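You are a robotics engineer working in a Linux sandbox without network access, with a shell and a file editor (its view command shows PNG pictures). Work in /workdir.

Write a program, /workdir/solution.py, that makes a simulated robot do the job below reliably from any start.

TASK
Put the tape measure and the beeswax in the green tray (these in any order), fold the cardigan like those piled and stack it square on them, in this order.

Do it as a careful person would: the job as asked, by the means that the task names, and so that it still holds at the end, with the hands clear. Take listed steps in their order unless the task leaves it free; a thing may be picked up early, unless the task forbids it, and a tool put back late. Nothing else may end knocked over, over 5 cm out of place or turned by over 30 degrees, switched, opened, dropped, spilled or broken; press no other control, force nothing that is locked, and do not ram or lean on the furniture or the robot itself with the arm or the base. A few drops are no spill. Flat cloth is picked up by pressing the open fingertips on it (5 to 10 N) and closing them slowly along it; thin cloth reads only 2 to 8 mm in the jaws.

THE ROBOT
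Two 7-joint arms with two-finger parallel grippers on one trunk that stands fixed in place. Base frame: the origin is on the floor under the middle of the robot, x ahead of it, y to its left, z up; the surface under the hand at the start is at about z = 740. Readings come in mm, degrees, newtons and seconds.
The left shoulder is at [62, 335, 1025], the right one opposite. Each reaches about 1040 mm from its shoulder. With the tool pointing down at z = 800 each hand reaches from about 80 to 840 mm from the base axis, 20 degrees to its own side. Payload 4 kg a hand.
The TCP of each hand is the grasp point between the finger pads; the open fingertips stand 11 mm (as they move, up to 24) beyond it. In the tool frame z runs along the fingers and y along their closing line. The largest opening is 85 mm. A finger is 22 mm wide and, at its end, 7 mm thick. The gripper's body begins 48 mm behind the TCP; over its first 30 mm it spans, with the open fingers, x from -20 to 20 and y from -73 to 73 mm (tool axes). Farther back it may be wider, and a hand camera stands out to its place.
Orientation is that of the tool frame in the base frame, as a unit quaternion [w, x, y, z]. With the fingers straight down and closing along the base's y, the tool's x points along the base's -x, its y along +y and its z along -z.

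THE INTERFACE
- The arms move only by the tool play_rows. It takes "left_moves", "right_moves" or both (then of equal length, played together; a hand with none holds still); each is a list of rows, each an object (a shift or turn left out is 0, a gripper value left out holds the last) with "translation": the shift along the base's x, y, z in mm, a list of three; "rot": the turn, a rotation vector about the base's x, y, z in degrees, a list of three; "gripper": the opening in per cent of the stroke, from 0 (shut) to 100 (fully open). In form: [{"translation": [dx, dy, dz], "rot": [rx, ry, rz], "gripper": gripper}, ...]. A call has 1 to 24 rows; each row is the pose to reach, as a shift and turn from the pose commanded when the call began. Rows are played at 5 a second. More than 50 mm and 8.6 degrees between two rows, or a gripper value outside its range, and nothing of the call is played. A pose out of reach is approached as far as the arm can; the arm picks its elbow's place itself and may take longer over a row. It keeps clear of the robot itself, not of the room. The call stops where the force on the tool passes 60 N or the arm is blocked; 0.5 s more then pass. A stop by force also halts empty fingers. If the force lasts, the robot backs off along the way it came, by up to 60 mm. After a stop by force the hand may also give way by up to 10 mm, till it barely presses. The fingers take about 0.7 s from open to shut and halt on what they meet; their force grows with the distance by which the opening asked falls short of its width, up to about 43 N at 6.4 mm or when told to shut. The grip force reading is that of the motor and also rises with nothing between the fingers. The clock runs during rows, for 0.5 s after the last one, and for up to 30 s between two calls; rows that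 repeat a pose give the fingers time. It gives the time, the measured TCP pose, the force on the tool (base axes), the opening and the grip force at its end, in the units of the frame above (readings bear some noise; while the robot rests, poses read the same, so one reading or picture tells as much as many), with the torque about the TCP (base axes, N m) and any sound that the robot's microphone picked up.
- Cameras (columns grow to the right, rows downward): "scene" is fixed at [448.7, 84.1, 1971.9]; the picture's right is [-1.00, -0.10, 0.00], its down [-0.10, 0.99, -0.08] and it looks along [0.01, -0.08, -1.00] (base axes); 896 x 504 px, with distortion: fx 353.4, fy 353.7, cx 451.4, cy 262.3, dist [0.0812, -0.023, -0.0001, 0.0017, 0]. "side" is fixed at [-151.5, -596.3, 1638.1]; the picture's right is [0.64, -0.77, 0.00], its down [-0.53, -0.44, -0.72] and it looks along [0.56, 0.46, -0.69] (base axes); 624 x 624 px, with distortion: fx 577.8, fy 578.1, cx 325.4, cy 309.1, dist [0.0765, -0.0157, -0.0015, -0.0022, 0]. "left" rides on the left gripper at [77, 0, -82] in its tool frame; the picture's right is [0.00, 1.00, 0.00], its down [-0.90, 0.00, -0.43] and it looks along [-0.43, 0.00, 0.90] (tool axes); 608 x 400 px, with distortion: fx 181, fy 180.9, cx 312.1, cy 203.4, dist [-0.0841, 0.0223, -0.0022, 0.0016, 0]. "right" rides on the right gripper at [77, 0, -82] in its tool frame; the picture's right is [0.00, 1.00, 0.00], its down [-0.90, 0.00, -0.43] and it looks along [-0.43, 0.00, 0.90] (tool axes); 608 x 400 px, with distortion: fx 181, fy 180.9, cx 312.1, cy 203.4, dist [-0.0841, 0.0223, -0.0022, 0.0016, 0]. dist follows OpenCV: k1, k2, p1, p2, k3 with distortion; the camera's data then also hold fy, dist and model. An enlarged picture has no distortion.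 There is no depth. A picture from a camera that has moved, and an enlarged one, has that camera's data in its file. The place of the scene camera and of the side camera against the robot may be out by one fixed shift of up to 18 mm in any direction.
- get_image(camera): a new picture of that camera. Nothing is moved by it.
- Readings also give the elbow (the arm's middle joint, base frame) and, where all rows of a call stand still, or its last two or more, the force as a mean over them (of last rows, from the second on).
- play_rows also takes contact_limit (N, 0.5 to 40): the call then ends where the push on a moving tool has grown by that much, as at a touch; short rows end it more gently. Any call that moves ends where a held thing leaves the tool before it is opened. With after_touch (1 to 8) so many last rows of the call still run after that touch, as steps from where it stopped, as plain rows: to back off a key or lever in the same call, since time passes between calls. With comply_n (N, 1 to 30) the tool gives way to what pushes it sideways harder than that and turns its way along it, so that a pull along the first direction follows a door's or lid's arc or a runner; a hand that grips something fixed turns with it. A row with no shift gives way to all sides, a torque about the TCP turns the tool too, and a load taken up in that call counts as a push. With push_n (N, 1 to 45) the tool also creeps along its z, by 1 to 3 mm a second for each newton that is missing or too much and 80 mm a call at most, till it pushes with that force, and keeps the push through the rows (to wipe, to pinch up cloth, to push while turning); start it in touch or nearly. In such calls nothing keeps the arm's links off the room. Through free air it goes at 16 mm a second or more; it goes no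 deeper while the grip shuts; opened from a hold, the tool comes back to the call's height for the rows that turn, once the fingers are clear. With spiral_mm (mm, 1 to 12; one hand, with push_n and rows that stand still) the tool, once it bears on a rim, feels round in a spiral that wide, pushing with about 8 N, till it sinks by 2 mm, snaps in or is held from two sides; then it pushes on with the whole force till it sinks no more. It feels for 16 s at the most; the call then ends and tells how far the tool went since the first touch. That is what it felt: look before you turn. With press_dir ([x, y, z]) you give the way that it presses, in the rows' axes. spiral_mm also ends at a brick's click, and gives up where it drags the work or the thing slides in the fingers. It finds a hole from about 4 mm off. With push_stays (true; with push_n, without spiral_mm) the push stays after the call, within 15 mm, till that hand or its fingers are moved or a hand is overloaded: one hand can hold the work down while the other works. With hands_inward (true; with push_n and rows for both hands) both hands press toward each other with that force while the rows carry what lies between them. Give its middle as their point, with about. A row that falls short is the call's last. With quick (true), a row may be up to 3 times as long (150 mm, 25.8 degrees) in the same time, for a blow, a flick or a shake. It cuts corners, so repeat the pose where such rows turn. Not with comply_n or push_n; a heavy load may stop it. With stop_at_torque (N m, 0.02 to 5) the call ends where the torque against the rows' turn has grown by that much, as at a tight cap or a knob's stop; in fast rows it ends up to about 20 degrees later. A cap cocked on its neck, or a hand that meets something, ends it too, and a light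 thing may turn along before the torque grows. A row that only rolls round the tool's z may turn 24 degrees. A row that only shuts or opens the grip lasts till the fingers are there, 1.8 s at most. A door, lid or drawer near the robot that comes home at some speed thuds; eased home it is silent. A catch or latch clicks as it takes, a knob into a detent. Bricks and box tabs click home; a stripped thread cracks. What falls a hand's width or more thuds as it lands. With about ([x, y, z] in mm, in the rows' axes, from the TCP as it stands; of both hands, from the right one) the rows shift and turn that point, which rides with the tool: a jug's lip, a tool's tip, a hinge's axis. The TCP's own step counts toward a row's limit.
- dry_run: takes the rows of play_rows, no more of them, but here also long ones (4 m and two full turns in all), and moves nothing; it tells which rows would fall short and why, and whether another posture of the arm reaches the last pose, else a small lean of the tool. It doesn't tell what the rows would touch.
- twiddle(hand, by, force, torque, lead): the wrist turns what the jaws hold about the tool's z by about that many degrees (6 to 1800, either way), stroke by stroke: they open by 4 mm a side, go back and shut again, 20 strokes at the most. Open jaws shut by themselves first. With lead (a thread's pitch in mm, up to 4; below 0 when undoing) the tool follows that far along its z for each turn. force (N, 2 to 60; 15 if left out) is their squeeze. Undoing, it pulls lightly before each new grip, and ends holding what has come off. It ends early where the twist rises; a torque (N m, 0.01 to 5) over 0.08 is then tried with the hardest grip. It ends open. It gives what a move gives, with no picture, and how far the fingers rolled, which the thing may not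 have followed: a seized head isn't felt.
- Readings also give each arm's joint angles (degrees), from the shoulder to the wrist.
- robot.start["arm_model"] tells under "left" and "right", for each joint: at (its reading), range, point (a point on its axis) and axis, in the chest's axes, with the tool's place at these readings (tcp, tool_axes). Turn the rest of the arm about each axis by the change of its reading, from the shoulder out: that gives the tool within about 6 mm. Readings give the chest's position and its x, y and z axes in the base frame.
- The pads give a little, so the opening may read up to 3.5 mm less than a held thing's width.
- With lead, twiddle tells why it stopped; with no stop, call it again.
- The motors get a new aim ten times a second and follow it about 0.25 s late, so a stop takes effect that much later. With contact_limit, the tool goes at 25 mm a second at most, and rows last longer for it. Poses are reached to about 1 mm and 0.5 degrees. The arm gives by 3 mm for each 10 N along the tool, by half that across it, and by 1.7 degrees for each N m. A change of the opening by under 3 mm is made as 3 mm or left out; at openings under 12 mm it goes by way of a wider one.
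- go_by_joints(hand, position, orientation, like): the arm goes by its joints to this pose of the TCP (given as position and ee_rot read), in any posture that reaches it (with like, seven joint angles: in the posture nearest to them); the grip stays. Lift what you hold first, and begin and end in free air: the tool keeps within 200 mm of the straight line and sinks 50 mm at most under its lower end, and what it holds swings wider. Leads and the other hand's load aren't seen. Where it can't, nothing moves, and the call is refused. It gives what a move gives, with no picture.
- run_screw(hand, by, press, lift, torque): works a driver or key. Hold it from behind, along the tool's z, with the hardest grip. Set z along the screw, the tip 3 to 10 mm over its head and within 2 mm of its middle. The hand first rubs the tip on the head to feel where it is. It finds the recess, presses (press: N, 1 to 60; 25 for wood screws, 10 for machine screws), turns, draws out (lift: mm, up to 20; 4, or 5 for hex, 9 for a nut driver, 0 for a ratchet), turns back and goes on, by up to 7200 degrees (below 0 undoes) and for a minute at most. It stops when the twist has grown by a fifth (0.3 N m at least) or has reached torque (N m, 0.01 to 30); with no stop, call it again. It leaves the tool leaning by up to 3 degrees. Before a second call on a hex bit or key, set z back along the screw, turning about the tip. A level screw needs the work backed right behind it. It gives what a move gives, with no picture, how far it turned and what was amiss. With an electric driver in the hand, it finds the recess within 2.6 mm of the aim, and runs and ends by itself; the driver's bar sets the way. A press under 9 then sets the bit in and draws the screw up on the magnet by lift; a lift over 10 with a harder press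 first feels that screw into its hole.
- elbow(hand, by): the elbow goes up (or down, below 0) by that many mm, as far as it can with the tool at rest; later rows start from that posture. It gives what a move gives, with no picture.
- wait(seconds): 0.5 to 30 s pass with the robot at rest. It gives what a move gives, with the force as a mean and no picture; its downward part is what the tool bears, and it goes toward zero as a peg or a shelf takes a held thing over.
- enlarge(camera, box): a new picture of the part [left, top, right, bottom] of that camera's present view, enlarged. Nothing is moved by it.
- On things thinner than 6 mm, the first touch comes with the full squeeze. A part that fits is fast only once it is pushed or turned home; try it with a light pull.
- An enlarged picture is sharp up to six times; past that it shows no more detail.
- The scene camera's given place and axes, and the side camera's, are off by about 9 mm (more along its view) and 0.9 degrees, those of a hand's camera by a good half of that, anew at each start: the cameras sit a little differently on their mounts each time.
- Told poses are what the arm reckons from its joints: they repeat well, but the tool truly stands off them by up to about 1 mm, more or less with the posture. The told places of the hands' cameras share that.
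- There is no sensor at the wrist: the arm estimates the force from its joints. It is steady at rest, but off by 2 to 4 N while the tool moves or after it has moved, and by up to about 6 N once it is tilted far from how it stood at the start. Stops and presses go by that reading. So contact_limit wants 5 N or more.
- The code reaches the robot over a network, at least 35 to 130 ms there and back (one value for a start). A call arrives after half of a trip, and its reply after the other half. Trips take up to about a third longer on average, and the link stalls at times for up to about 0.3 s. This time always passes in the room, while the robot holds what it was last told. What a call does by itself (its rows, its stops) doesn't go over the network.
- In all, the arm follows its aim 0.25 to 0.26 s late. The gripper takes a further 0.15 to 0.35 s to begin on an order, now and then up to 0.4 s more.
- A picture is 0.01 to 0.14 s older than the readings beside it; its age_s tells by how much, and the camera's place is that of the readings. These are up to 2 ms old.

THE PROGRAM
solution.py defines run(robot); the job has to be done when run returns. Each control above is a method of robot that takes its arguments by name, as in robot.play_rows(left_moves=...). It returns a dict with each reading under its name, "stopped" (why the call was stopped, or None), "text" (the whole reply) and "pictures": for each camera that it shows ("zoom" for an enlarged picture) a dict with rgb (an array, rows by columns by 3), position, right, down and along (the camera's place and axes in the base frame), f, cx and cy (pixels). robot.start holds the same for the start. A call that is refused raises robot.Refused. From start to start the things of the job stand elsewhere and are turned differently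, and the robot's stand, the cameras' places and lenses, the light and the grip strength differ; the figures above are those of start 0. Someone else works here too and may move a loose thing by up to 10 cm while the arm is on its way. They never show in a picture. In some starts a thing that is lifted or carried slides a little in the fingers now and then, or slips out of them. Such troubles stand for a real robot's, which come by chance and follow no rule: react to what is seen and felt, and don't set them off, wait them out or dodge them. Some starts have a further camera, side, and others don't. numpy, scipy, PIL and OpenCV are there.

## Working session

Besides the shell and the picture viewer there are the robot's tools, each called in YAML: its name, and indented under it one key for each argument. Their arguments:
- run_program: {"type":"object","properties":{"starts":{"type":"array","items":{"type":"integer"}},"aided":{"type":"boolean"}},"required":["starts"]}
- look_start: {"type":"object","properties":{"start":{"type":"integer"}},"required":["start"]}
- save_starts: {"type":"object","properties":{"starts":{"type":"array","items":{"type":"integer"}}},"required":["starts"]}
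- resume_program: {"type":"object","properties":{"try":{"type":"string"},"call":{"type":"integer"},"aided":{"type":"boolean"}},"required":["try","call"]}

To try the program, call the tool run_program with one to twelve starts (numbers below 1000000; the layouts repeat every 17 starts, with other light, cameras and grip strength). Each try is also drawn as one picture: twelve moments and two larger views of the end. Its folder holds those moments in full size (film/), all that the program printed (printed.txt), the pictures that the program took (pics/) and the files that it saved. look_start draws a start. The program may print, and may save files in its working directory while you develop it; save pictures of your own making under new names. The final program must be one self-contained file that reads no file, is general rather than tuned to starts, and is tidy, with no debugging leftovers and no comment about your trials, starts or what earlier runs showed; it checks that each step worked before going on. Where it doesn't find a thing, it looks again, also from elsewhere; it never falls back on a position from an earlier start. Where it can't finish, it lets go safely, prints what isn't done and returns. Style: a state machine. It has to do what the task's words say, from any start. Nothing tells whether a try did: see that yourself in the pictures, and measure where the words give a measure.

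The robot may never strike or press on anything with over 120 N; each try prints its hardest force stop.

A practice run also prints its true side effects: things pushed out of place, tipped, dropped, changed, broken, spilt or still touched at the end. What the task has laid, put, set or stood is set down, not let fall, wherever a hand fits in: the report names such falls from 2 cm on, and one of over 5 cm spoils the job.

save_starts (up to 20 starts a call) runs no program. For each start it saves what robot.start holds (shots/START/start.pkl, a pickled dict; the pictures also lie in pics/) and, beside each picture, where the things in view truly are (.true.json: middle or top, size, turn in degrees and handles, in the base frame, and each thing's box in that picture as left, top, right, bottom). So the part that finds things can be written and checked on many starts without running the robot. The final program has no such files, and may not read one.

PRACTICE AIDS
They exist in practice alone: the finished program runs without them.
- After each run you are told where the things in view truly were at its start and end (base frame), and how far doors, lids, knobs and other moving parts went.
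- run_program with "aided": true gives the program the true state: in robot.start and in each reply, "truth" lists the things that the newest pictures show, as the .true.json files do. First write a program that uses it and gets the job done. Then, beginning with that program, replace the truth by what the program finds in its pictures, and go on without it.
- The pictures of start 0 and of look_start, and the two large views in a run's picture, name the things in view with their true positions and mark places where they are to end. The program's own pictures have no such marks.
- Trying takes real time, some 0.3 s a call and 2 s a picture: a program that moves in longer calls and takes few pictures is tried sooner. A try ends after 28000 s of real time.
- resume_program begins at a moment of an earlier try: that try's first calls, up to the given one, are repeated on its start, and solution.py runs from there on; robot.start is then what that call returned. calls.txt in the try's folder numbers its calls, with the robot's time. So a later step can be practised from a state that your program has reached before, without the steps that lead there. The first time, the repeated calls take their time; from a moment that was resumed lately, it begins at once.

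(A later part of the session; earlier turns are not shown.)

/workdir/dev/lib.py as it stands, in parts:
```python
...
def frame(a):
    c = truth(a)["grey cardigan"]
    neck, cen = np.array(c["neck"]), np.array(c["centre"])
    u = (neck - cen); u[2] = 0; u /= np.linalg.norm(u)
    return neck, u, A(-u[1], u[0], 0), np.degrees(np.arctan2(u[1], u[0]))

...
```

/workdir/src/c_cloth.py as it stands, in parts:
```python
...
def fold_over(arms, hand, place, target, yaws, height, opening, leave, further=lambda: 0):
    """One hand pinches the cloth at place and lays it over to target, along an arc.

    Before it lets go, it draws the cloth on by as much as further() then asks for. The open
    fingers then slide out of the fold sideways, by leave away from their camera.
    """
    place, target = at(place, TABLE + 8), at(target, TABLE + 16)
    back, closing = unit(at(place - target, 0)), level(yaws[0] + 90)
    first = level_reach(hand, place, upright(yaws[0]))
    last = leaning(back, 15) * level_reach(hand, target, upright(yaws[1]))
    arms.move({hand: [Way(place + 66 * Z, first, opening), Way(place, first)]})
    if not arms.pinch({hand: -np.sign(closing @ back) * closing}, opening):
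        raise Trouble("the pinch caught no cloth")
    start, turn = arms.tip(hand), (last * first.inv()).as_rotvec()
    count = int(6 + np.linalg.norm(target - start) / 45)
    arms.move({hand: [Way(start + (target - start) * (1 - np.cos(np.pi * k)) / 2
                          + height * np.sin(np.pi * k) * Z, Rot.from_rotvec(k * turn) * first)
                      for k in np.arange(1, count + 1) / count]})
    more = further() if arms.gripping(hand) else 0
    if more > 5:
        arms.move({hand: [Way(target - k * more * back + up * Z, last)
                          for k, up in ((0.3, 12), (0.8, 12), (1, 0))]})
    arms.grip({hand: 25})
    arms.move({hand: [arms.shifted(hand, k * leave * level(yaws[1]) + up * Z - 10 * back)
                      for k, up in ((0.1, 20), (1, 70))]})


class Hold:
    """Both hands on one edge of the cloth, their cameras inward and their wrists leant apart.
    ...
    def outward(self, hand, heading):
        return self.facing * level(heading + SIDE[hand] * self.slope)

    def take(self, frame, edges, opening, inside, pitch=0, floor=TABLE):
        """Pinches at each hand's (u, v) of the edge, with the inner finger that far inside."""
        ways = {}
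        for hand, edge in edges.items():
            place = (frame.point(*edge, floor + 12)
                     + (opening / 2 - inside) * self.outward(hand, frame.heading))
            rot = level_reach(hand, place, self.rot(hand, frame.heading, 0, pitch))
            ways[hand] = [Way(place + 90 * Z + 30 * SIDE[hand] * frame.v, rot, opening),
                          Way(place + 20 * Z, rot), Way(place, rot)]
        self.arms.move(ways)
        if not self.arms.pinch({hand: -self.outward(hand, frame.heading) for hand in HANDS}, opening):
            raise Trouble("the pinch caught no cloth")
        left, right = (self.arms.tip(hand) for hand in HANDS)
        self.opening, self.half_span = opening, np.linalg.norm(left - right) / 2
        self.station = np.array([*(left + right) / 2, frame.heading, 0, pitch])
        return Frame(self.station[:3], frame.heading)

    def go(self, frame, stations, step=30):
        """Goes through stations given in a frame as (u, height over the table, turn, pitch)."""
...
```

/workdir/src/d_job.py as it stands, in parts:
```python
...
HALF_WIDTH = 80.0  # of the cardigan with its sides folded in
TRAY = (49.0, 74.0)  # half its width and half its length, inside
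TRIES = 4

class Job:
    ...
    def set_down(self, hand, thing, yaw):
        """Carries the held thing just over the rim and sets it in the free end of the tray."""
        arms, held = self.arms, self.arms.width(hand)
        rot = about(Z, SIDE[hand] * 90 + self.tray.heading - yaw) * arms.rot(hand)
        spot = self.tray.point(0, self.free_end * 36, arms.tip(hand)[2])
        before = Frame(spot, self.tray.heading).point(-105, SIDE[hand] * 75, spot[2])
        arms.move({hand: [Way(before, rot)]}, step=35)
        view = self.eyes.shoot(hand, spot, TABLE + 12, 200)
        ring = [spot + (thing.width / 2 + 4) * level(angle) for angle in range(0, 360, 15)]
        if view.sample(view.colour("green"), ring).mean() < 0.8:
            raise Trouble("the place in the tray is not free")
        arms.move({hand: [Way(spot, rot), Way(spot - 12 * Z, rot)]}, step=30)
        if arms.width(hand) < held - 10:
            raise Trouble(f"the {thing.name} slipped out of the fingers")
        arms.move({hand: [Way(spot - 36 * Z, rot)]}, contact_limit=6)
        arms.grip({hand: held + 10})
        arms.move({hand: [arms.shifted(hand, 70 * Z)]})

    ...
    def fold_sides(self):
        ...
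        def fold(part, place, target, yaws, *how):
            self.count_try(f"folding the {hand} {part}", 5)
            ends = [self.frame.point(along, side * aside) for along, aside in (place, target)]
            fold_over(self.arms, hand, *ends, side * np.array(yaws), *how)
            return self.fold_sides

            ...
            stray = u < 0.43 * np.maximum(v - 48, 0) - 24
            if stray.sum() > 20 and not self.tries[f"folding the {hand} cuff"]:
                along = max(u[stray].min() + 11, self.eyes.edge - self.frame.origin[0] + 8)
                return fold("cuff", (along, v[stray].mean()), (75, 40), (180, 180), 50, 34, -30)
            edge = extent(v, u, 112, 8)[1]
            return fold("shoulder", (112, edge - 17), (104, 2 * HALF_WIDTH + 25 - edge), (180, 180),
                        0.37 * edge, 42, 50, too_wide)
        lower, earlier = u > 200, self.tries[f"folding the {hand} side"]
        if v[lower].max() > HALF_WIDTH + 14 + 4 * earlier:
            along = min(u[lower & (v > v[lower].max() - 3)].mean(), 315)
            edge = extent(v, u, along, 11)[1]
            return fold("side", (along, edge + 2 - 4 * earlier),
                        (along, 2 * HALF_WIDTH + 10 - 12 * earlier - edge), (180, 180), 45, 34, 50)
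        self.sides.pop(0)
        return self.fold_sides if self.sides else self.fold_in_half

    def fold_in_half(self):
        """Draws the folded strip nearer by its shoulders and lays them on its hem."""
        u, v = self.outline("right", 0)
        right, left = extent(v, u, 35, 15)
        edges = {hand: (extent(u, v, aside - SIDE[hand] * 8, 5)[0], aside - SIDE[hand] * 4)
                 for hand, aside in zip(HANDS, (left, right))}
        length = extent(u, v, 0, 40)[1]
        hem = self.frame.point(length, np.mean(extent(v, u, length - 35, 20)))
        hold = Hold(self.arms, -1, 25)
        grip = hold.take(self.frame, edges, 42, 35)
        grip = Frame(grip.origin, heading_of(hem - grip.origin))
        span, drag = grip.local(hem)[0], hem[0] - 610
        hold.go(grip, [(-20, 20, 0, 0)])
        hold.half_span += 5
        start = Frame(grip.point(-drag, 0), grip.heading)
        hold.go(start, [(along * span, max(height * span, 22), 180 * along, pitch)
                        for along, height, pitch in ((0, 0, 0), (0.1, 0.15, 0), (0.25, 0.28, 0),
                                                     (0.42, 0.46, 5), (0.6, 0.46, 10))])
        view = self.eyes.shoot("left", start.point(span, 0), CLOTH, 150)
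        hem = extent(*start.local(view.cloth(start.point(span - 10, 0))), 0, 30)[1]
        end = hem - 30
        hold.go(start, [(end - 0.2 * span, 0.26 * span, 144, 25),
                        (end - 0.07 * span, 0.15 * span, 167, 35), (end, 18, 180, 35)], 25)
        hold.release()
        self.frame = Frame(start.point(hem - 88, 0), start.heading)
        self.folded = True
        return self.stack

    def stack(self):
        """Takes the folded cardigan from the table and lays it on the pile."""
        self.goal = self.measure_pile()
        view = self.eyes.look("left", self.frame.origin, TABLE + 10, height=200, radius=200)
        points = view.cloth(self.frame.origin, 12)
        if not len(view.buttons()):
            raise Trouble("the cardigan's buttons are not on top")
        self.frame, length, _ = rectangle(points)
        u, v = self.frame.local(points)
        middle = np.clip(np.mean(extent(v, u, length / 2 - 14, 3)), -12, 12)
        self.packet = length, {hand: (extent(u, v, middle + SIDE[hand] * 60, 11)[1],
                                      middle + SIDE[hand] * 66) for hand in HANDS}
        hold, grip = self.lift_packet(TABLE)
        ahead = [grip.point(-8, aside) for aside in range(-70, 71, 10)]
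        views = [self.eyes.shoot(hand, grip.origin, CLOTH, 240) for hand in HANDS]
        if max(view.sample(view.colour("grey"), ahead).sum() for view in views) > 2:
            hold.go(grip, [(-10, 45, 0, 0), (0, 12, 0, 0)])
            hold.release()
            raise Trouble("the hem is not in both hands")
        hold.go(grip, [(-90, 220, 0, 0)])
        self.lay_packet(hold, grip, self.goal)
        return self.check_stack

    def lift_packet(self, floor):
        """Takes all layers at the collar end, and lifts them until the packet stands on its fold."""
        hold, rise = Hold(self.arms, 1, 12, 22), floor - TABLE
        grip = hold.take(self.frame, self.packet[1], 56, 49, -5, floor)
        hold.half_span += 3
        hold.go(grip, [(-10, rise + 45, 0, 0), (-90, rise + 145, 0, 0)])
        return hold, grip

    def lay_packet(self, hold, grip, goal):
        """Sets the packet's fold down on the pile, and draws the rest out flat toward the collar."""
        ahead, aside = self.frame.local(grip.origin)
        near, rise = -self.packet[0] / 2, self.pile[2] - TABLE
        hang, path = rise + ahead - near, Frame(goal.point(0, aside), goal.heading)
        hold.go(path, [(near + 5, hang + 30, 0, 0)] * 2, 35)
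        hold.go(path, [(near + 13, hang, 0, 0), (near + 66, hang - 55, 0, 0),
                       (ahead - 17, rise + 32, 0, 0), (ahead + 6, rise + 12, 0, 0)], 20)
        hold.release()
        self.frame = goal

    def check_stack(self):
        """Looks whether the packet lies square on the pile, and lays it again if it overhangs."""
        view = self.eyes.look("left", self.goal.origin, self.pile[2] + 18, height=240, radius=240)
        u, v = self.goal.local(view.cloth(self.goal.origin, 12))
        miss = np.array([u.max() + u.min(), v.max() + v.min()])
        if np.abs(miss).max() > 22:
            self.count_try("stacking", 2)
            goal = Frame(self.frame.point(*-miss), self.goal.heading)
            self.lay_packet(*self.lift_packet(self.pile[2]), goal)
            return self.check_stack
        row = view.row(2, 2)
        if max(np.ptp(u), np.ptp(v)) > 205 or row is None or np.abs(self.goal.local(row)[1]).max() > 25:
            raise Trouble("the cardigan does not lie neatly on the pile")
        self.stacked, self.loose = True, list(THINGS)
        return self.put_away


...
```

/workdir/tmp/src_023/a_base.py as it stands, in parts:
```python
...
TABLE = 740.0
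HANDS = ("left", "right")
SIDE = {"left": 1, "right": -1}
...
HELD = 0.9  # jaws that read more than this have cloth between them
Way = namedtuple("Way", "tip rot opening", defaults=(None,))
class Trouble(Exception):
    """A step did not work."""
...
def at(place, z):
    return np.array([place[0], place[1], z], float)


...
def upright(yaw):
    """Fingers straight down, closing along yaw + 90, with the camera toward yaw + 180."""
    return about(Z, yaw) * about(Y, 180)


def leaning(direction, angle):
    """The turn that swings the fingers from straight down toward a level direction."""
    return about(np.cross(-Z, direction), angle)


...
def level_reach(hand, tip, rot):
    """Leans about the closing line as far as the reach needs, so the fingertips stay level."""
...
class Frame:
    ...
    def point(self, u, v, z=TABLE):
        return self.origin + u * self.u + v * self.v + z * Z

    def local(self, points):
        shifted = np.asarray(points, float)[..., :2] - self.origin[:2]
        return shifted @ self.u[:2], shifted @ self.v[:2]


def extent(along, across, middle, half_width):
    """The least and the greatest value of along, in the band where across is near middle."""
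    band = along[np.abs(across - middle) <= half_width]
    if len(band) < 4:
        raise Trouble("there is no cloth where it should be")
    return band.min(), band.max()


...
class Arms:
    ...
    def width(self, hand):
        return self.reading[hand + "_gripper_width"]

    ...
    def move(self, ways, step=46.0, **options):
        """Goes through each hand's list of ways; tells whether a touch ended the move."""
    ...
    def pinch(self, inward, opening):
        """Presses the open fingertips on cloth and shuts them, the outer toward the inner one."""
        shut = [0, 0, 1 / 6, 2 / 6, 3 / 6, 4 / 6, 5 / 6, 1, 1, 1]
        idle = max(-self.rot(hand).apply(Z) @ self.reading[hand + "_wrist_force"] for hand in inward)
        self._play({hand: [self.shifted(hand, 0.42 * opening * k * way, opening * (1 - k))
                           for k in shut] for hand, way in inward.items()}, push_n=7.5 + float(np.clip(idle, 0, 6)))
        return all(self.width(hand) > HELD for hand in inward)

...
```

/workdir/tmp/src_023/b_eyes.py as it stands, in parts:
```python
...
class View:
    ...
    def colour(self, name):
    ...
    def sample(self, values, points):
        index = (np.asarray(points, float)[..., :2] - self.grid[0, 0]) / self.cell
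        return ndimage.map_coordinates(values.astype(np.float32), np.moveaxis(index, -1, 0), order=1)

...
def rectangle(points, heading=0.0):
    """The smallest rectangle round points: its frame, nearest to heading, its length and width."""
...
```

```bash
cd /workdir && sed -n '/STATE fold_in_half/,/STATE stack/p' runs/025_start21/log.txt | grep -A3 push_n | sed -n 6,10p | cut -c1-220; cat > tmp/sub.py <<'E'
def sub(f,a,b):
    s=open(f).read(); assert s.count(a)==1,(f,a,s.count(a)); open(f,'w').write(s.replace(a,b))
A='/workdir/src/a_base.py'; B='/workdir/src/b_eyes.py'; C='/workdir/src/c_cloth.py'; D='/workdir/src/d_job.py'
E
python3 - <<'E'
exec(open('/workdir/tmp/sub.py').read())
sub(C,'''    last = leaning(back, 15) * level_reach(hand, target, upright(yaws[1]))
''','''    last = leaning(back, 15) * level_reach(hand, target, upright(yaws[1]))
    across = first.apply(X)
    place += np.clip(60 * across[2], -9, 9) * at(across, 0)  # a leant fingertip bears on its corner
''')
sub(C,'''        ways = {}
        for hand, edge in edges.items():
            place = (frame.point(*edge, floor + 12)
                     + (opening / 2 - inside) * self.outward(hand, frame.heading))
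            rot = level_reach(hand, place, self.rot(hand, frame.heading, 0, pitch))
            ways[hand] = [Way(place + 90 * Z + 30 * SIDE[hand] * frame.v, rot, opening),
                          Way(place + 20 * Z, rot), Way(place, rot)]
        self.arms.move(ways)
        if not self.arms.pinch({hand: -self.outward(hand, frame.heading) for hand in HANDS}, opening):
            raise Trouble("the pinch caught no cloth")
''','''        empty = HANDS
        for deeper in (0, 7, 14):
            ways = {}
            for hand in empty:
                place = (frame.point(*edges[hand], floor + 12)
                         + (opening / 2 - inside - deeper) * self.outward(hand, frame.heading))
                rot = level_reach(hand, place, self.rot(hand, frame.heading, 0, pitch))
                ways[hand] = [Way(place + 90 * Z + 30 * SIDE[hand] * frame.v, rot, opening),
                              Way(place + 20 * Z, rot), Way(place, rot)]
            self.arms.move(ways)
            self.arms.pinch({hand: -self.outward(hand, frame.heading) for hand in empty}, opening)
            empty = [hand for hand in HANDS if self.arms.width(hand) < 2 * HELD]
            if not empty:
                break
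        else:
            raise Trouble("the pinch caught no cloth")
''')
sub(D,'''        if view.sample(view.colour("green"), ring).mean() < 0.8:''','''        if view.sample(view.seen & ~view.colour("green"), ring).mean() > 0.2:''')
sub(D,'''        if v[lower].max() > HALF_WIDTH + 14 + 4 * earlier:
            along = min(u[lower & (v > v[lower].max() - 3)].mean(), 315)
            edge = extent(v, u, along, 11)[1]
            return fold("side", (along, edge + 2 - 4 * earlier),
                        (along, 2 * HALF_WIDTH + 10 - 12 * earlier - edge), (180, 180), 45, 34, 50)
''','''        if v[lower].max() > HALF_WIDTH + 14 + 3 * earlier:
            along = min(u[lower & (v > v[lower].max() - 3)].mean(), 335)
            edge = extent(v, u, along, 6)[1]
            return fold("side", (along, edge - 4 - 3 * earlier),
                        (along, 2 * HALF_WIDTH + 14 - 10 * earlier - edge), (180, 180), 45, 36, 50)
''')
sub(D,'''        right, left = extent(v, u, 35, 15)
        edges = {hand: (extent(u, v, aside - SIDE[hand] * 8, 5)[0], aside - SIDE[hand] * 4)
                 for hand, aside in zip(HANDS, (left, right))}
''','''        right, left = extent(v, u, 35, 15)
        asides = {hand: (left + right) / 2 + SIDE[hand] * max((left - right) / 2 - 15, 60)
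                  for hand in HANDS}
        edges = {hand: (extent(u, v, aside + SIDE[hand] * 6, 3)[0], aside)
                 for hand, aside in asides.items()}
''')
sub(D,'''        hold = Hold(self.arms, -1, 25)
        grip = hold.take(self.frame, edges, 42, 35)
''','''        hold = Hold(self.arms, -1, 10, 22)
        grip = hold.take(self.frame, edges, 42, 35, -5)
''')
sub(D,"end = hem - 30","end = hem - 35")
sub(D,'''        self.frame, length, _ = rectangle(points)
        u, v = self.frame.local(points)
        middle = np.clip(np.mean(extent(v, u, length / 2 - 14, 3)), -12, 12)
        self.packet = length, {hand: (extent(u, v, middle + SIDE[hand] * 60, 11)[1],
                                      middle + SIDE[hand] * 66) for hand in HANDS}
        hold, grip = self.lift_packet(TABLE)
        ahead = [grip.point(-8, aside) for aside in range(-70, 71, 10)]
''','''        hem = self.frame.point(88, 0)
        self.frame, length, _ = rectangle(points)
        u, v = self.frame.local(points)
        middle = np.clip(self.frame.local(hem)[1], -12, 12)
        self.packet = length, {hand: (extent(u, v, middle + SIDE[hand] * 62, 8)[1],
                                      middle + SIDE[hand] * 60) for hand in HANDS}
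        hold, grip = self.lift_packet(TABLE)
        ahead = [grip.point(20, aside) for aside in range(-70, 71, 10)]
''')
sub(D,"hold.go(grip, [(-10, 45, 0, 0), (0, 12, 0, 0)])","hold.go(grip, [(-5, 35, 0, 0), (6, 12, 0, 0)])")
sub(D,'''        hold.go(grip, [(-90, 220, 0, 0)])
        self.lay_packet(hold, grip, self.goal)
''','''        self.lay_packet(hold, grip, self.goal)
''')
sub(D,'''and lifts them until the packet stands on its fold."""
        hold, rise = Hold(self.arms, 1, 12, 22), floor - TABLE
        grip = hold.take(self.frame, self.packet[1], 56, 49, -5, floor)
        hold.half_span += 3
        hold.go(grip, [(-10, rise + 45, 0, 0), (-90, rise + 145, 0, 0)])
''','''the outer fingers low, and lifts them a little."""
        hold, rise = Hold(self.arms, 1, 4, 22), floor - TABLE
        grip = hold.take(self.frame, self.packet[1], 56, 48, -10, floor)
        hold.half_span += 3
        hold.go(grip, [(-10, rise + 40, 0, 0), (-42, rise + 72, 0, 0)])
''')
sub(D,'''        """Sets the packet's fold down on the pile, and draws the rest out flat toward the collar."""
''','''        """Carries the packet hanging, sets its fold down on the pile and draws the rest out flat."""
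        hold.go(grip, [(-90, hold.station[2] - TABLE + up, 0, 0) for up in (73, 148)])
''')
sub(D,"if np.abs(miss).max() > 22:","if np.abs(miss).max() > 32:")
sub(D,"np.ptp(v)) > 205","np.ptp(v)) > 210")
sub(D,"TRIES = 4","TRIES = 5")
E
python3 build.py extra=probe
```

```text
    play t=240.6 n=10 ('push_n', 7.5)  | l [455.  58. 749.] miss 4 F[-1.  2.  7.] w1.7 gf22 | r [461. -67. 749.] miss 4 F[-2. -2.  8.] w4.0 gf30
    play t=241.4 n=1  | l [440.  58. 757.] miss 3 F[ 1. -0. -1.] w1.7 gf22 | r [436. -67. 756.] miss 4 F[-0. -2. -0.] w4.0 gf30
    play t=244.9 n=15  | l [485.  62. 884.] miss 1 F[ 2. -0.  1.] w1.3 gf20 | r [484. -73. 884.] miss 1 F[-0. -3. -2.] w3.6 gf30
  view v43_fold_in_half left [610.  -8. 740.] 744.0
--
```

run_program:
  starts: [8,11,13,0,3,16,12,21,27,19,22,24]
  aided: true

```text
start 8: the program ran to its end; ended at 258 s after 168 calls; force stops 0; side effects: none; picture: runs/029_start8/film.png
truly, at the start (base frame, mm): tape measure middle [439.0, -356.0, 751.0], turned 49.0 degrees; green tray top [715.0, -420.0, 745.0], turned 7.0 degrees; beeswax middle [425.0, -278.0, 750.0], turned 72.0 degrees; grey cardigan middle [574.0, -40.0, 742.0], its own corners (two of the hem, then the upper outer ends) [[440.0, 302.0, 746.0], [507.0, -401.0, 746.0], [730.0, -191.0, 741.0], [699.0, 136.0, 741.0]], the middle of its top edge [756.0, -23.0, 742.0], 100% lying open; green tray middle [715.0, -420.0, 752.0], turned 7.0 degrees
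truly, at the end (base frame, mm): tape measure middle [710.0, -384.0, 756.0], turned 55.0 degrees; green tray top [715.0, -420.0, 745.0], turned 7.0 degrees; beeswax middle [720.0, -456.0, 755.0], turned 78.0 degrees; grey cardigan middle [728.0, 296.0, 809.0], its own corners (two of the hem, then the upper outer ends) [[770.0, 325.0, 813.0], [726.0, 290.0, 819.0], [781.0, 281.0, 809.0], [795.0, 327.0, 803.0]], the middle of its top edge [810.0, 304.0, 799.0], 21% lying open; folded cardigan middle [740.0, 284.0, 778.0], turned -89.0 degrees; green tray middle [715.0, -420.0, 752.0], turned 7.0 degrees; folded cardigan middle [746.0, 292.0, 753.0], turned -91.0 degrees; orange shorts middle [673.0, -581.0, 774.0], its own corners (two of the hem, then the upper outer ends) [[617.0, -554.0, 741.0], [661.0, -651.0, 741.0], [714.0, -619.0, 744.0], [714.0, -569.0, 741.0]], the middle of its top edge [756.0, -573.0, 749.0], 21% lying open

start 11: the program ran to its end; ended at 256 s after 171 calls; force stops 0; side effects: none; picture: runs/029_start11/film.png
truly, at the start (base frame, mm): tape measure middle [409.0, -470.0, 751.0], turned 73.0 degrees; green tray top [739.0, -513.0, 745.0], turned 10.0 degrees; beeswax middle [453.0, -372.0, 750.0], turned 89.0 degrees; grey cardigan middle [574.0, -140.0, 742.0], its own corners (two of the hem, then the upper outer ends) [[478.0, 215.0, 746.0], [467.0, -491.0, 746.0], [713.0, -306.0, 741.0], [718.0, 22.0, 741.0]], the middle of its top edge [757.0, -143.0, 742.0], 100% lying open; folded cardigan middle [740.0, 184.0, 778.0], turned -89.0 degrees; folded cardigan middle [746.0, 192.0, 753.0], turned -91.0 degrees
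truly, at the end (base frame, mm): tape measure middle [733.0, -479.0, 756.0], turned 81.0 degrees; green tray top [739.0, -513.0, 745.0], turned 10.0 degrees; beeswax middle [745.0, -547.0, 755.0], turned 98.0 degrees; grey cardigan middle [728.0, 184.0, 808.0], its own corners (two of the hem, then the upper outer ends) [[736.0, 197.0, 804.0], [768.0, 164.0, 806.0], [797.0, 181.0, 803.0], [763.0, 197.0, 796.0]], the middle of its top edge [803.0, 180.0, 803.0], 21% lying open; folded cardigan middle [740.0, 184.0, 778.0], turned -89.0 degrees; folded cardigan middle [746.0, 192.0, 753.0], turned -91.0 degrees; green tray middle [739.0, -513.0, 752.0], turned 10.0 degrees

start 13: the program ran to its end; ended at 261 s after 163 calls; force stops 0; side effects: none; picture: runs/029_start13/film.png
truly, at the start (base frame, mm): tape measure middle [392.0, -325.0, 751.0], turned 84.0 degrees; green tray top [684.0, -369.0, 745.0], turned -6.0 degrees; beeswax middle [405.0, -225.0, 750.0], turned 77.0 degrees; grey cardigan middle [524.0, 10.0, 742.0], its own corners (two of the hem, then the upper outer ends) [[414.0, 360.0, 746.0], [432.0, -346.0, 746.0], [670.0, -151.0, 741.0], [661.0, 178.0, 741.0]], the middle of its top edge [707.0, 15.0, 742.0], 100% lying open; green tray middle [684.0, -369.0, 752.0], turned -6.0 degrees; orange shorts middle [625.0, -544.0, 782.0], its own corners (two of the hem, then the upper outer ends) [[577.0, -517.0, 741.0], [612.0, -601.0, 741.0], [663.0, -569.0, 744.0], [662.0, -519.0, 741.0]], the middle of its top edge [699.0, -525.0, 742.0], 19% lying open; folded cardigan middle [690.0, 334.0, 778.0], turned -89.0 degrees
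truly, at the end (base frame, mm): tape measure middle [686.0, -331.0, 756.0], turned 48.0 degrees; green tray top [684.0, -369.0, 745.0], turned -6.0 degrees; beeswax middle [680.0, -405.0, 755.0], turned 71.0 degrees; grey cardigan middle [680.0, 335.0, 807.0], its own corners (two of the hem, then the upper outer ends) [[719.0, 370.0, 810.0], [728.0, 326.0, 808.0], [729.0, 330.0, 797.0], [733.0, 353.0, 802.0]], the middle of its top edge [763.0, 342.0, 806.0], 21% lying open; folded cardigan middle [690.0, 334.0, 778.0], turned -89.0 degrees; green tray middle [684.0, -369.0, 752.0], turned -6.0 degrees; folded cardigan middle [696.0, 342.0, 753.0], turned -91.0 degrees; orange shorts middle [626.0, -544.0, 781.0], its own corners (two of the hem, then the upper outer ends) [[575.0, -515.0, 741.0], [612.0, -601.0, 741.0], [663.0, -569.0, 744.0], [662.0, -519.0, 741.0]], the middle of its top edge [699.0, -525.0, 742.0], 20% lying open

start 0: the program ran to its end; ended at 252 s after 162 calls; force stops 0; side effects: none; picture: runs/029_start0/film.png
truly, at the start (base frame, mm): tape measure middle [284.0, -422.0, 751.0], turned 179.0 degrees; green tray top [611.0, -452.0, 745.0], turned 8.0 degrees; beeswax middle [345.0, -347.0, 750.0], turned 96.0 degrees; grey cardigan middle [474.0, -90.0, 742.0], its own corners (two of the hem, then the upper outer ends) [[357.0, 258.0, 746.0], [389.0, -447.0, 746.0], [623.0, -248.0, 741.0], [608.0, 80.0, 741.0]], the middle of its top edge [657.0, -82.0, 742.0], 100% lying open; folded cardigan middle [640.0, 234.0, 778.0], turned -89.0 degrees; folded cardigan middle [646.0, 242.0, 753.0], turned -91.0 degrees; green tray middle [611.0, -452.0, 752.0], turned 8.0 degrees
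truly, at the end (base frame, mm): tape measure middle [604.0, -416.0, 756.0], turned -173.0 degrees; green tray top [611.0, -452.0, 745.0], turned 8.0 degrees; beeswax middle [616.0, -488.0, 755.0], turned 116.0 degrees; grey cardigan middle [628.0, 224.0, 807.0], its own corners (two of the hem, then the upper outer ends) [[656.0, 251.0, 801.0], [663.0, 219.0, 809.0], [682.0, 207.0, 796.0], [679.0, 235.0, 797.0]], the middle of its top edge [699.0, 219.0, 804.0], 21% lying open; folded cardigan middle [640.0, 234.0, 778.0], turned -89.0 degrees; folded cardigan middle [646.0, 242.0, 753.0], turned -91.0 degrees; green tray middle [611.0, -452.0, 752.0], turned 8.0 degrees; orange shorts middle [576.0, -645.0, 781.0], its own corners (two of the hem, then the upper outer ends) [[527.0, -617.0, 741.0], [562.0, -701.0, 741.0], [613.0, -669.0, 744.0], [612.0, -619.0, 741.0]], the middle of its top edge [649.0, -625.0, 742.0], 19% lying open

start 3: the program ran to its end; ended at 301 s after 189 calls; force stops 0; side effects: none; picture: runs/029_start3/film.png
truly, at the start (base frame, mm): tape measure middle [438.0, -428.0, 751.0], turned -63.0 degrees; green tray top [734.0, -451.0, 745.0], turned -16.0 degrees; beeswax middle [446.0, -312.0, 750.0], turned 94.0 degrees; grey cardigan middle [574.0, -90.0, 742.0], its own corners (two of the hem, then the upper outer ends) [[463.0, 260.0, 746.0], [483.0, -446.0, 746.0], [720.0, -250.0, 741.0], [711.0, 78.0, 741.0]], the middle of its top edge [757.0, -85.0, 742.0], 100% lying open; green tray middle [734.0, -451.0, 752.0], turned -16.0 degrees
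truly, at the end (base frame, mm): tape measure middle [741.0, -416.0, 756.0], turned -109.0 degrees; green tray top [734.0, -451.0, 745.0], turned -16.0 degrees; beeswax middle [724.0, -486.0, 755.0], turned 78.0 degrees; grey cardigan middle [729.0, 242.0, 808.0], its own corners (two of the hem, then the upper outer ends) [[752.0, 275.0, 806.0], [770.0, 242.0, 815.0], [792.0, 237.0, 808.0], [768.0, 260.0, 801.0]], the middle of its top edge [799.0, 233.0, 798.0], 20% lying open; folded cardigan middle [740.0, 233.0, 778.0], turned -89.0 degrees; folded cardigan middle [746.0, 241.0, 753.0], turned -91.0 degrees; green tray middle [734.0, -451.0, 752.0], turned -16.0 degrees
stack: the hem is not in both hands

start 16: the program ran to its end; ended at 384 s after 227 calls; force stops 0; side effects: none; picture: runs/029_start16/film.png
truly, at the start (base frame, mm): tape measure middle [406.0, -394.0, 751.0], turned -60.0 degrees; green tray top [738.0, -408.0, 745.0], turned -1.0 degrees; beeswax middle [444.0, -271.0, 750.0], turned 108.0 degrees; grey cardigan middle [588.0, -39.0, 743.0], its own corners (two of the hem, then the upper outer ends) [[711.0, -375.0, 750.0], [653.0, 320.0, 745.0], [431.0, 110.0, 741.0], [464.0, -217.0, 741.0]], the middle of its top edge [406.0, -58.0, 742.0], 100% lying open; folded cardigan middle [740.0, 283.0, 778.0], turned -89.0 degrees; folded cardigan middle [746.0, 291.0, 753.0], turned -91.0 degrees
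truly, at the end (base frame, mm): tape measure middle [739.0, -373.0, 756.0], turned -61.0 degrees; green tray top [738.0, -408.0, 745.0], turned -1.0 degrees; beeswax middle [738.0, -445.0, 755.0], turned 109.0 degrees; grey cardigan middle [728.0, 291.0, 808.0], its own corners (two of the hem, then the upper outer ends) [[722.0, 315.0, 828.0], [774.0, 275.0, 801.0], [794.0, 285.0, 805.0], [786.0, 289.0, 813.0]], the middle of its top edge [810.0, 304.0, 801.0], 20% lying open; folded cardigan middle [740.0, 283.0, 778.0], turned -89.0 degrees; folded cardigan middle [746.0, 291.0, 753.0], turned -91.0 degrees; green tray middle [738.0, -408.0, 752.0], turned -1.0 degrees; orange shorts middle [675.0, -595.0, 781.0], its own corners (two of the hem, then the upper outer ends) [[627.0, -567.0, 741.0], [661.0, -651.0, 741.0], [713.0, -619.0, 744.0], [712.0, -570.0, 741.0]], the middle of its top edge [749.0, -575.0, 742.0], 19% lying open
fold_sides: the left hand fell short of [ 468. -144.  827.]
check_stack: the cardigan does not lie neatly on the pile
check_stack: the cardigan does not lie neatly on the pile
check_stack: the cardigan does not lie neatly on the pile
check_stack: the cardigan does not lie neatly on the pile
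check_stack: the cardigan does not lie neatly on the pile
Not done: the cardigan is not stacked square on the pile.

start 12: the program ran to its end; ended at 246 s after 164 calls; force stops 0; side effects: none; picture: runs/029_start12/film.png
truly, at the start (base frame, mm): tape measure middle [386.0, -411.0, 751.0], turned 7.0 degrees; green tray top [725.0, -448.0, 745.0], turned 2.0 degrees; beeswax middle [432.0, -306.0, 750.0], turned 85.0 degrees; grey cardigan middle [574.0, -90.0, 742.0], its own corners (two of the hem, then the upper outer ends) [[458.0, 258.0, 746.0], [489.0, -447.0, 746.0], [723.0, -248.0, 741.0], [708.0, 80.0, 741.0]], the middle of its top edge [757.0, -82.0, 742.0], 100% lying open; folded cardigan middle [743.0, 240.0, 778.0], turned -87.0 degrees; green tray middle [725.0, -448.0, 752.0], turned 2.0 degrees
truly, at the end (base frame, mm): tape measure middle [720.0, -411.0, 756.0], turned 10.0 degrees; green tray top [725.0, -448.0, 745.0], turned 2.0 degrees; beeswax middle [726.0, -484.0, 755.0], turned 84.0 degrees; grey cardigan middle [729.0, 242.0, 809.0], its own corners (two of the hem, then the upper outer ends) [[745.0, 263.0, 811.0], [745.0, 229.0, 815.0], [773.0, 229.0, 799.0], [758.0, 283.0, 797.0]], the middle of its top edge [802.0, 241.0, 797.0], 21% lying open; folded cardigan middle [743.0, 240.0, 778.0], turned -87.0 degrees; folded cardigan middle [747.0, 248.0, 753.0], turned -90.0 degrees; green tray middle [725.0, -448.0, 752.0], turned 2.0 degrees

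start 21: the program ran to its end; ended at 240 s after 160 calls; force stops 0; side effects: none; picture: runs/029_start21/film.png
truly, at the start (base frame, mm): tape measure middle [373.0, -330.0, 751.0], turned 28.0 degrees; green tray top [674.0, -358.0, 745.0], turned 12.0 degrees; beeswax middle [370.0, -221.0, 750.0], turned 85.0 degrees; grey cardigan middle [524.0, 10.0, 742.0], its own corners (two of the hem, then the upper outer ends) [[428.0, 365.0, 746.0], [418.0, -342.0, 746.0], [663.0, -156.0, 741.0], [668.0, 172.0, 741.0]], the middle of its top edge [707.0, 8.0, 742.0], 100% lying open; folded cardigan middle [690.0, 333.0, 778.0], turned -89.0 degrees; folded cardigan middle [696.0, 341.0, 753.0], turned -91.0 degrees; green tray middle [674.0, -358.0, 752.0], turned 12.0 degrees
truly, at the end (base frame, mm): tape measure middle [664.0, -320.0, 756.0], turned 10.0 degrees; green tray top [674.0, -358.0, 745.0], turned 12.0 degrees; beeswax middle [682.0, -394.0, 755.0], turned 97.0 degrees; grey cardigan middle [680.0, 331.0, 809.0], its own corners (two of the hem, then the upper outer ends) [[654.0, 341.0, 820.0], [720.0, 325.0, 809.0], [742.0, 312.0, 802.0], [741.0, 364.0, 808.0]], the middle of its top edge [758.0, 333.0, 806.0], 20% lying open; folded cardigan middle [690.0, 333.0, 778.0], turned -89.0 degrees; green tray middle [674.0, -358.0, 752.0], turned 12.0 degrees; folded cardigan middle [696.0, 341.0, 753.0], turned -91.0 degrees; orange shorts middle [624.0, -529.0, 773.0], its own corners (two of the hem, then the upper outer ends) [[570.0, -499.0, 741.0], [611.0, -602.0, 741.0], [665.0, -569.0, 744.0], [665.0, -518.0, 741.0]], the middle of its top edge [708.0, -524.0, 749.0], 22% lying open

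start 27: the program ran to its end; ended at 284 s after 170 calls; force stops 0; side effects: none; picture: runs/029_start27/film.png
truly, at the start (base frame, mm): tape measure middle [316.0, -454.0, 751.0], turned -130.0 degrees; green tray top [632.0, -516.0, 745.0], turned 9.0 degrees; beeswax middle [313.0, -378.0, 750.0], turned 88.0 degrees; grey cardigan middle [474.0, -140.0, 742.0], its own corners (two of the hem, then the upper outer ends) [[389.0, 217.0, 746.0], [357.0, -488.0, 746.0], [608.0, -310.0, 741.0], [623.0, 18.0, 741.0]], the middle of its top edge [657.0, -148.0, 742.0], 100% lying open; green tray middle [632.0, -516.0, 752.0], turned 9.0 degrees; folded cardigan middle [640.0, 184.0, 778.0], turned -89.0 degrees; orange shorts middle [575.0, -694.0, 782.0], its own corners (two of the hem, then the upper outer ends) [[527.0, -667.0, 741.0], [562.0, -751.0, 741.0], [613.0, -719.0, 744.0], [612.0, -669.0, 741.0]], the middle of its top edge [649.0, -675.0, 742.0], 19% lying open; folded cardigan middle [646.0, 192.0, 753.0], turned -91.0 degrees
truly, at the end (base frame, mm): tape measure middle [625.0, -481.0, 756.0], turned -136.0 degrees; green tray top [632.0, -516.0, 745.0], turned 9.0 degrees; beeswax middle [638.0, -552.0, 755.0], turned 96.0 degrees; grey cardigan middle [629.0, 179.0, 809.0], its own corners (two of the hem, then the upper outer ends) [[655.0, 219.0, 812.0], [652.0, 167.0, 811.0], [691.0, 162.0, 804.0], [692.0, 207.0, 817.0]], the middle of its top edge [711.0, 186.0, 807.0], 19% lying open; folded cardigan middle [640.0, 184.0, 778.0], turned -89.0 degrees; folded cardigan middle [646.0, 192.0, 753.0], turned -91.0 degrees; green tray middle [632.0, -516.0, 752.0], turned 9.0 degrees; orange shorts middle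 [579.0, -674.0, 771.0], its own corners (two of the hem, then the upper outer ends) [[525.0, -640.0, 741.0], [561.0, -751.0, 741.0], [616.0, -718.0, 744.0], [620.0, -667.0, 741.0]], the middle of its top edge [662.0, -676.0, 749.0], 22% lying open

start 19: the program ran to its end; ended at 311 s after 190 calls; force stops 0; side effects: none; picture: runs/029_start19/film.png
truly, at the start (base frame, mm): tape measure middle [485.0, -254.0, 751.0], turned -30.0 degrees; green tray top [758.0, -299.0, 745.0], turned 2.0 degrees; beeswax middle [473.0, -162.0, 750.0], turned 96.0 degrees; grey cardigan middle [624.0, 60.0, 742.0], its own corners (two of the hem, then the upper outer ends) [[500.0, 405.0, 746.0], [547.0, -300.0, 746.0], [776.0, -95.0, 741.0], [754.0, 233.0, 741.0]], the middle of its top edge [807.0, 72.0, 742.0], 100% lying open; folded cardigan middle [790.0, 383.0, 778.0], turned -89.0 degrees; folded cardigan middle [796.0, 391.0, 753.0], turned -91.0 degrees
truly, at the end (base frame, mm): tape measure middle [755.0, -262.0, 756.0], turned -27.0 degrees; green tray top [758.0, -299.0, 745.0], turned 2.0 degrees; beeswax middle [760.0, -334.0, 755.0], turned 99.0 degrees; grey cardigan middle [784.0, 396.0, 809.0], its own corners (two of the hem, then the upper outer ends) [[811.0, 399.0, 817.0], [818.0, 398.0, 822.0], [847.0, 385.0, 798.0], [819.0, 414.0, 798.0]], the middle of its top edge [854.0, 400.0, 797.0], 20% lying open; orange shorts middle [725.0, -495.0, 782.0], its own corners (two of the hem, then the upper outer ends) [[677.0, -467.0, 741.0], [711.0, -551.0, 741.0], [763.0, -519.0, 744.0], [762.0, -470.0, 741.0]], the middle of its top edge [799.0, -475.0, 742.0], 19% lying open; green tray middle [758.0, -299.0,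 752.0], turned 2.0 degrees; folded cardigan middle [795.0, 383.0, 778.0], turned -88.0 degrees; folded cardigan middle [798.0, 393.0, 753.0], turned -90.0 degrees
check_stack: the right hand fell short of [850. 326. 799.]
check_stack: the right hand fell short of [850. 326. 799.]
let_go: the right hand fell short of [852. 327. 920.]
check_stack: stacking keeps going wrong
check_stack: stacking keeps going wrong
check_stack: stacking keeps going wrong
Not done: the cardigan is not stacked square on the pile.

start 22: the program ran to its end; ended at 281 s after 178 calls; force stops 0; side effects: none; picture: runs/029_start22/film.png
truly, at the start (base frame, mm): tape measure middle [419.0, -336.0, 751.0], turned 21.0 degrees; green tray top [728.0, -329.0, 745.0], turned 1.0 degrees; beeswax middle [409.0, -220.0, 750.0], turned 109.0 degrees; grey cardigan middle [574.0, 10.0, 742.0], its own corners (two of the hem, then the upper outer ends) [[439.0, 351.0, 746.0], [508.0, -352.0, 746.0], [731.0, -140.0, 741.0], [699.0, 187.0, 741.0]], the middle of its top edge [756.0, 27.0, 742.0], 100% lying open; folded cardigan middle [740.0, 329.0, 778.0], turned -86.0 degrees; folded cardigan middle [743.0, 338.0, 753.0], turned -88.0 degrees
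truly, at the end (base frame, mm): tape measure middle [725.0, -290.0, 756.0], turned 22.0 degrees; green tray top [728.0, -329.0, 745.0], turned 1.0 degrees; beeswax middle [728.0, -364.0, 755.0], turned 109.0 degrees; grey cardigan middle [723.0, 337.0, 807.0], its own corners (two of the hem, then the upper outer ends) [[758.0, 358.0, 813.0], [757.0, 335.0, 816.0], [777.0, 327.0, 798.0], [778.0, 354.0, 806.0]], the middle of its top edge [800.0, 337.0, 799.0], 21% lying open; folded cardigan middle [740.0, 329.0, 778.0], turned -86.0 degrees; green tray middle [728.0, -329.0, 752.0], turned 1.0 degrees; folded cardigan middle [743.0, 338.0, 753.0], turned -88.0 degrees; orange shorts middle [675.0, -544.0, 782.0], its own corners (two of the hem, then the upper outer ends) [[627.0, -517.0, 741.0], [662.0, -601.0, 741.0], [713.0, -569.0, 744.0], [712.0, -519.0, 741.0]], the middle of its top edge [749.0, -525.0, 742.0], 19% lying open

start 24: the program ran to its end; ended at 291 s after 196 calls; force stops 0; side effects: none; picture: runs/029_start24/film.png
truly, at the start (base frame, mm): tape measure middle [331.0, -291.0, 751.0], turned -13.0 degrees; green tray top [672.0, -317.0, 745.0], turned -4.0 degrees; beeswax middle [395.0, -208.0, 750.0], turned 93.0 degrees; grey cardigan middle [524.0, 11.0, 742.0], its own corners (two of the hem, then the upper outer ends) [[451.0, 371.0, 746.0], [395.0, -333.0, 746.0], [652.0, -164.0, 741.0], [678.0, 163.0, 741.0]], the middle of its top edge [707.0, -4.0, 742.0], 100% lying open; folded cardigan middle [690.0, 333.0, 779.0], turned -89.0 degrees; green tray middle [672.0, -317.0, 752.0], turned -4.0 degrees; folded cardigan middle [696.0, 341.0, 753.0], turned -91.0 degrees
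truly, at the end (base frame, mm): tape measure middle [673.0, -280.0, 756.0], turned -15.0 degrees; green tray top [672.0, -317.0, 745.0], turned -4.0 degrees; beeswax middle [670.0, -353.0, 755.0], turned 89.0 degrees; grey cardigan middle [681.0, 325.0, 808.0], its own corners (two of the hem, then the upper outer ends) [[697.0, 338.0, 810.0], [708.0, 302.0, 816.0], [750.0, 301.0, 808.0], [714.0, 336.0, 811.0]], the middle of its top edge [764.0, 318.0, 803.0], 20% lying open; folded cardigan middle [691.0, 333.0, 778.0], turned -88.0 degrees; green tray middle [672.0, -317.0, 752.0], turned -4.0 degrees; folded cardigan middle [696.0, 340.0, 753.0], turned -91.0 degrees; orange shorts middle [625.0, -545.0, 782.0], its own corners (two of the hem, then the upper outer ends) [[577.0, -517.0, 741.0], [611.0, -601.0, 741.0], [663.0, -569.0, 744.0], [662.0, -520.0, 741.0]], the middle of its top edge [699.0, -525.0, 742.0], 19% lying open
stack: the hem is not in both hands
```

```bash
cd /workdir && ls && wc -l src/*.py && python3 tmp/chk.py 029 2>&1 | head -150
```

```text
a.png
build.py
dev
pics
runs
shots
solution.py
src
start0
tmp
  237 src/a_base.py
  243 src/b_eyes.py
  104 src/c_cloth.py
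  406 src/d_job.py
  990 total
start0 | L 76 79 82 84 85 85 87 R 78 82 83 85 85 83 82 len 0 380 |  
      size 171x178 miss -3 -10 buttons [[-44, -8], [23, -12]] | true u [-83, -83, 81, 86] v [-93, -82, 78, 82] neck [59, -16] top 835
start11 | L 82 82 82 84 84 82 78 R 78 75 73 79 94 94 91 len 2 376 |  
      size 175x189 miss -1 -4 buttons [[-38, 1], [30, -3]] | true u [-85, -63, 76, 77] v [-94, -77, 89, 96] neck [63, -5] top 837
start12 | L 79 84 85 85 87 88 88 R 78 79 80 85 85 86 88 len 2 375 |  
      size 166x184 miss 0 5 buttons [[-36, -3], [32, -5]] | true u [-85, -77, 74, 84] v [-89, -83, 85, 90] neck [59, -2] top 837
start13 | L 82 87 88 88 90 91 90 R 75 79 82 85 85 83 85 len -4 376 |  
      size 168x178 miss -3 -2 buttons [[-37, 3], [34, 4]] | true u [-78, -77, 77, 82] v [-90, -86, 87, 88] neck [73, 7] top 831
start16 | L 75 79 82 84 87 82 87 R 63 70 77 83 86 83 80 len -3 358 | ['fold_sides: the left hand fell short of [ 468. -144.  827.]', 'check_stack: the cardigan does not lie neatly on the pile', 'check_stack: the cardigan does not lie neatly on the pile', 'check_stack: the cardigan does not lie neatly on the pile', 'check_stack: the cardigan does not lie neatly on the pile', 'check_stack: the cardigan does not lie neatly on the pile', 'Not done: the cardigan is not stacked square on the pile.'] 
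      size 176x188 miss 4 2 buttons [[-21, 31], [39, 26]] | true u [-81, -71, 65, 72] v [-82, -77, 80, 92] neck [70, 20] top 838
start19 | L 79 78 78 79 78 76 72 R 79 75 71 76 83 86 79 len -4 366 | ['check_stack: the right hand fell short of [850. 326. 799.]', 'check_stack: the right hand fell short of [850. 326. 799.]', 'let_go: the right hand fell short of [852. 327. 920.]', 'check_stack: stacking keeps going wrong', 'check_stack: stacking keeps going wrong', 'check_stack: stacking keeps going wrong', 'Not done: the cardigan is not stacked square on the pile.'] 
      size 234x188 miss 75 -10 buttons [[-38, 17], [35, 21]] | true u [-78, -73, 84, 84] v [-85, -58, 79, 86] neck [60, 15] top 838
start21 | L 91 87 82 84 82 81 81 R 79 82 85 85 86 83 82 len 0 374 |  
      size 168x180 miss 9 -3 buttons [[-40, -3], [29, -3]] | true u [-74, -72, 80, 84] v [-89, -87, 78, 84] neck [68, -1] top 837
start22 | L 85 84 82 82 78 73 84 R 73 78 80 86 88 89 79 len -3 369 |  
      size 174x191 miss -9 10 buttons [[-41, 17], [28, 11]] | true u [-86, -83, 58, 58] v [-93, -79, 95, 98] neck [60, 4] top 831
start24 | L 72 76 79 84 87 88 85 R 82 78 76 77 85 88 79 len 0 364 | ['stack: the hem is not in both hands'] 
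      size 169x182 miss 10 -3 buttons [[-23, -12], [46, -16]] | true u [-78, -76, 59, 69] v [-95, -85, 78, 82] neck [72, -18] top 837
start27 | L 85 84 82 82 78 73 84 R 76 78 77 79 80 82 83 len 0 369 |  
      size 172x170 miss -2 -4 buttons [[-40, -1], [30, -4]] | true u [-88, -79, 72, 73] v [-86, -81, 73, 78] neck [71, 1] top 839
start3 | L 81 82 84 85 85 84 81 R 82 79 79 83 88 89 86 len -2 375 | ['stack: the hem is not in both hands'] 
      size 170x186 miss 4 6 buttons [[-35, 10], [35, 11]] | true u [-76, -64, 75, 77] v [-89, -85, 84, 93] neck [59, -1] top 833
start8 | L 78 78 75 76 76 75 84 R 81 81 80 83 88 89 92 len -3 358 |  
      size 174x194 miss 6 -2 buttons [[-27, 24], [41, 21]] | true u [-83, -72, 68, 73] v [-90, -78, 90, 93] neck [70, 19] top 837
```

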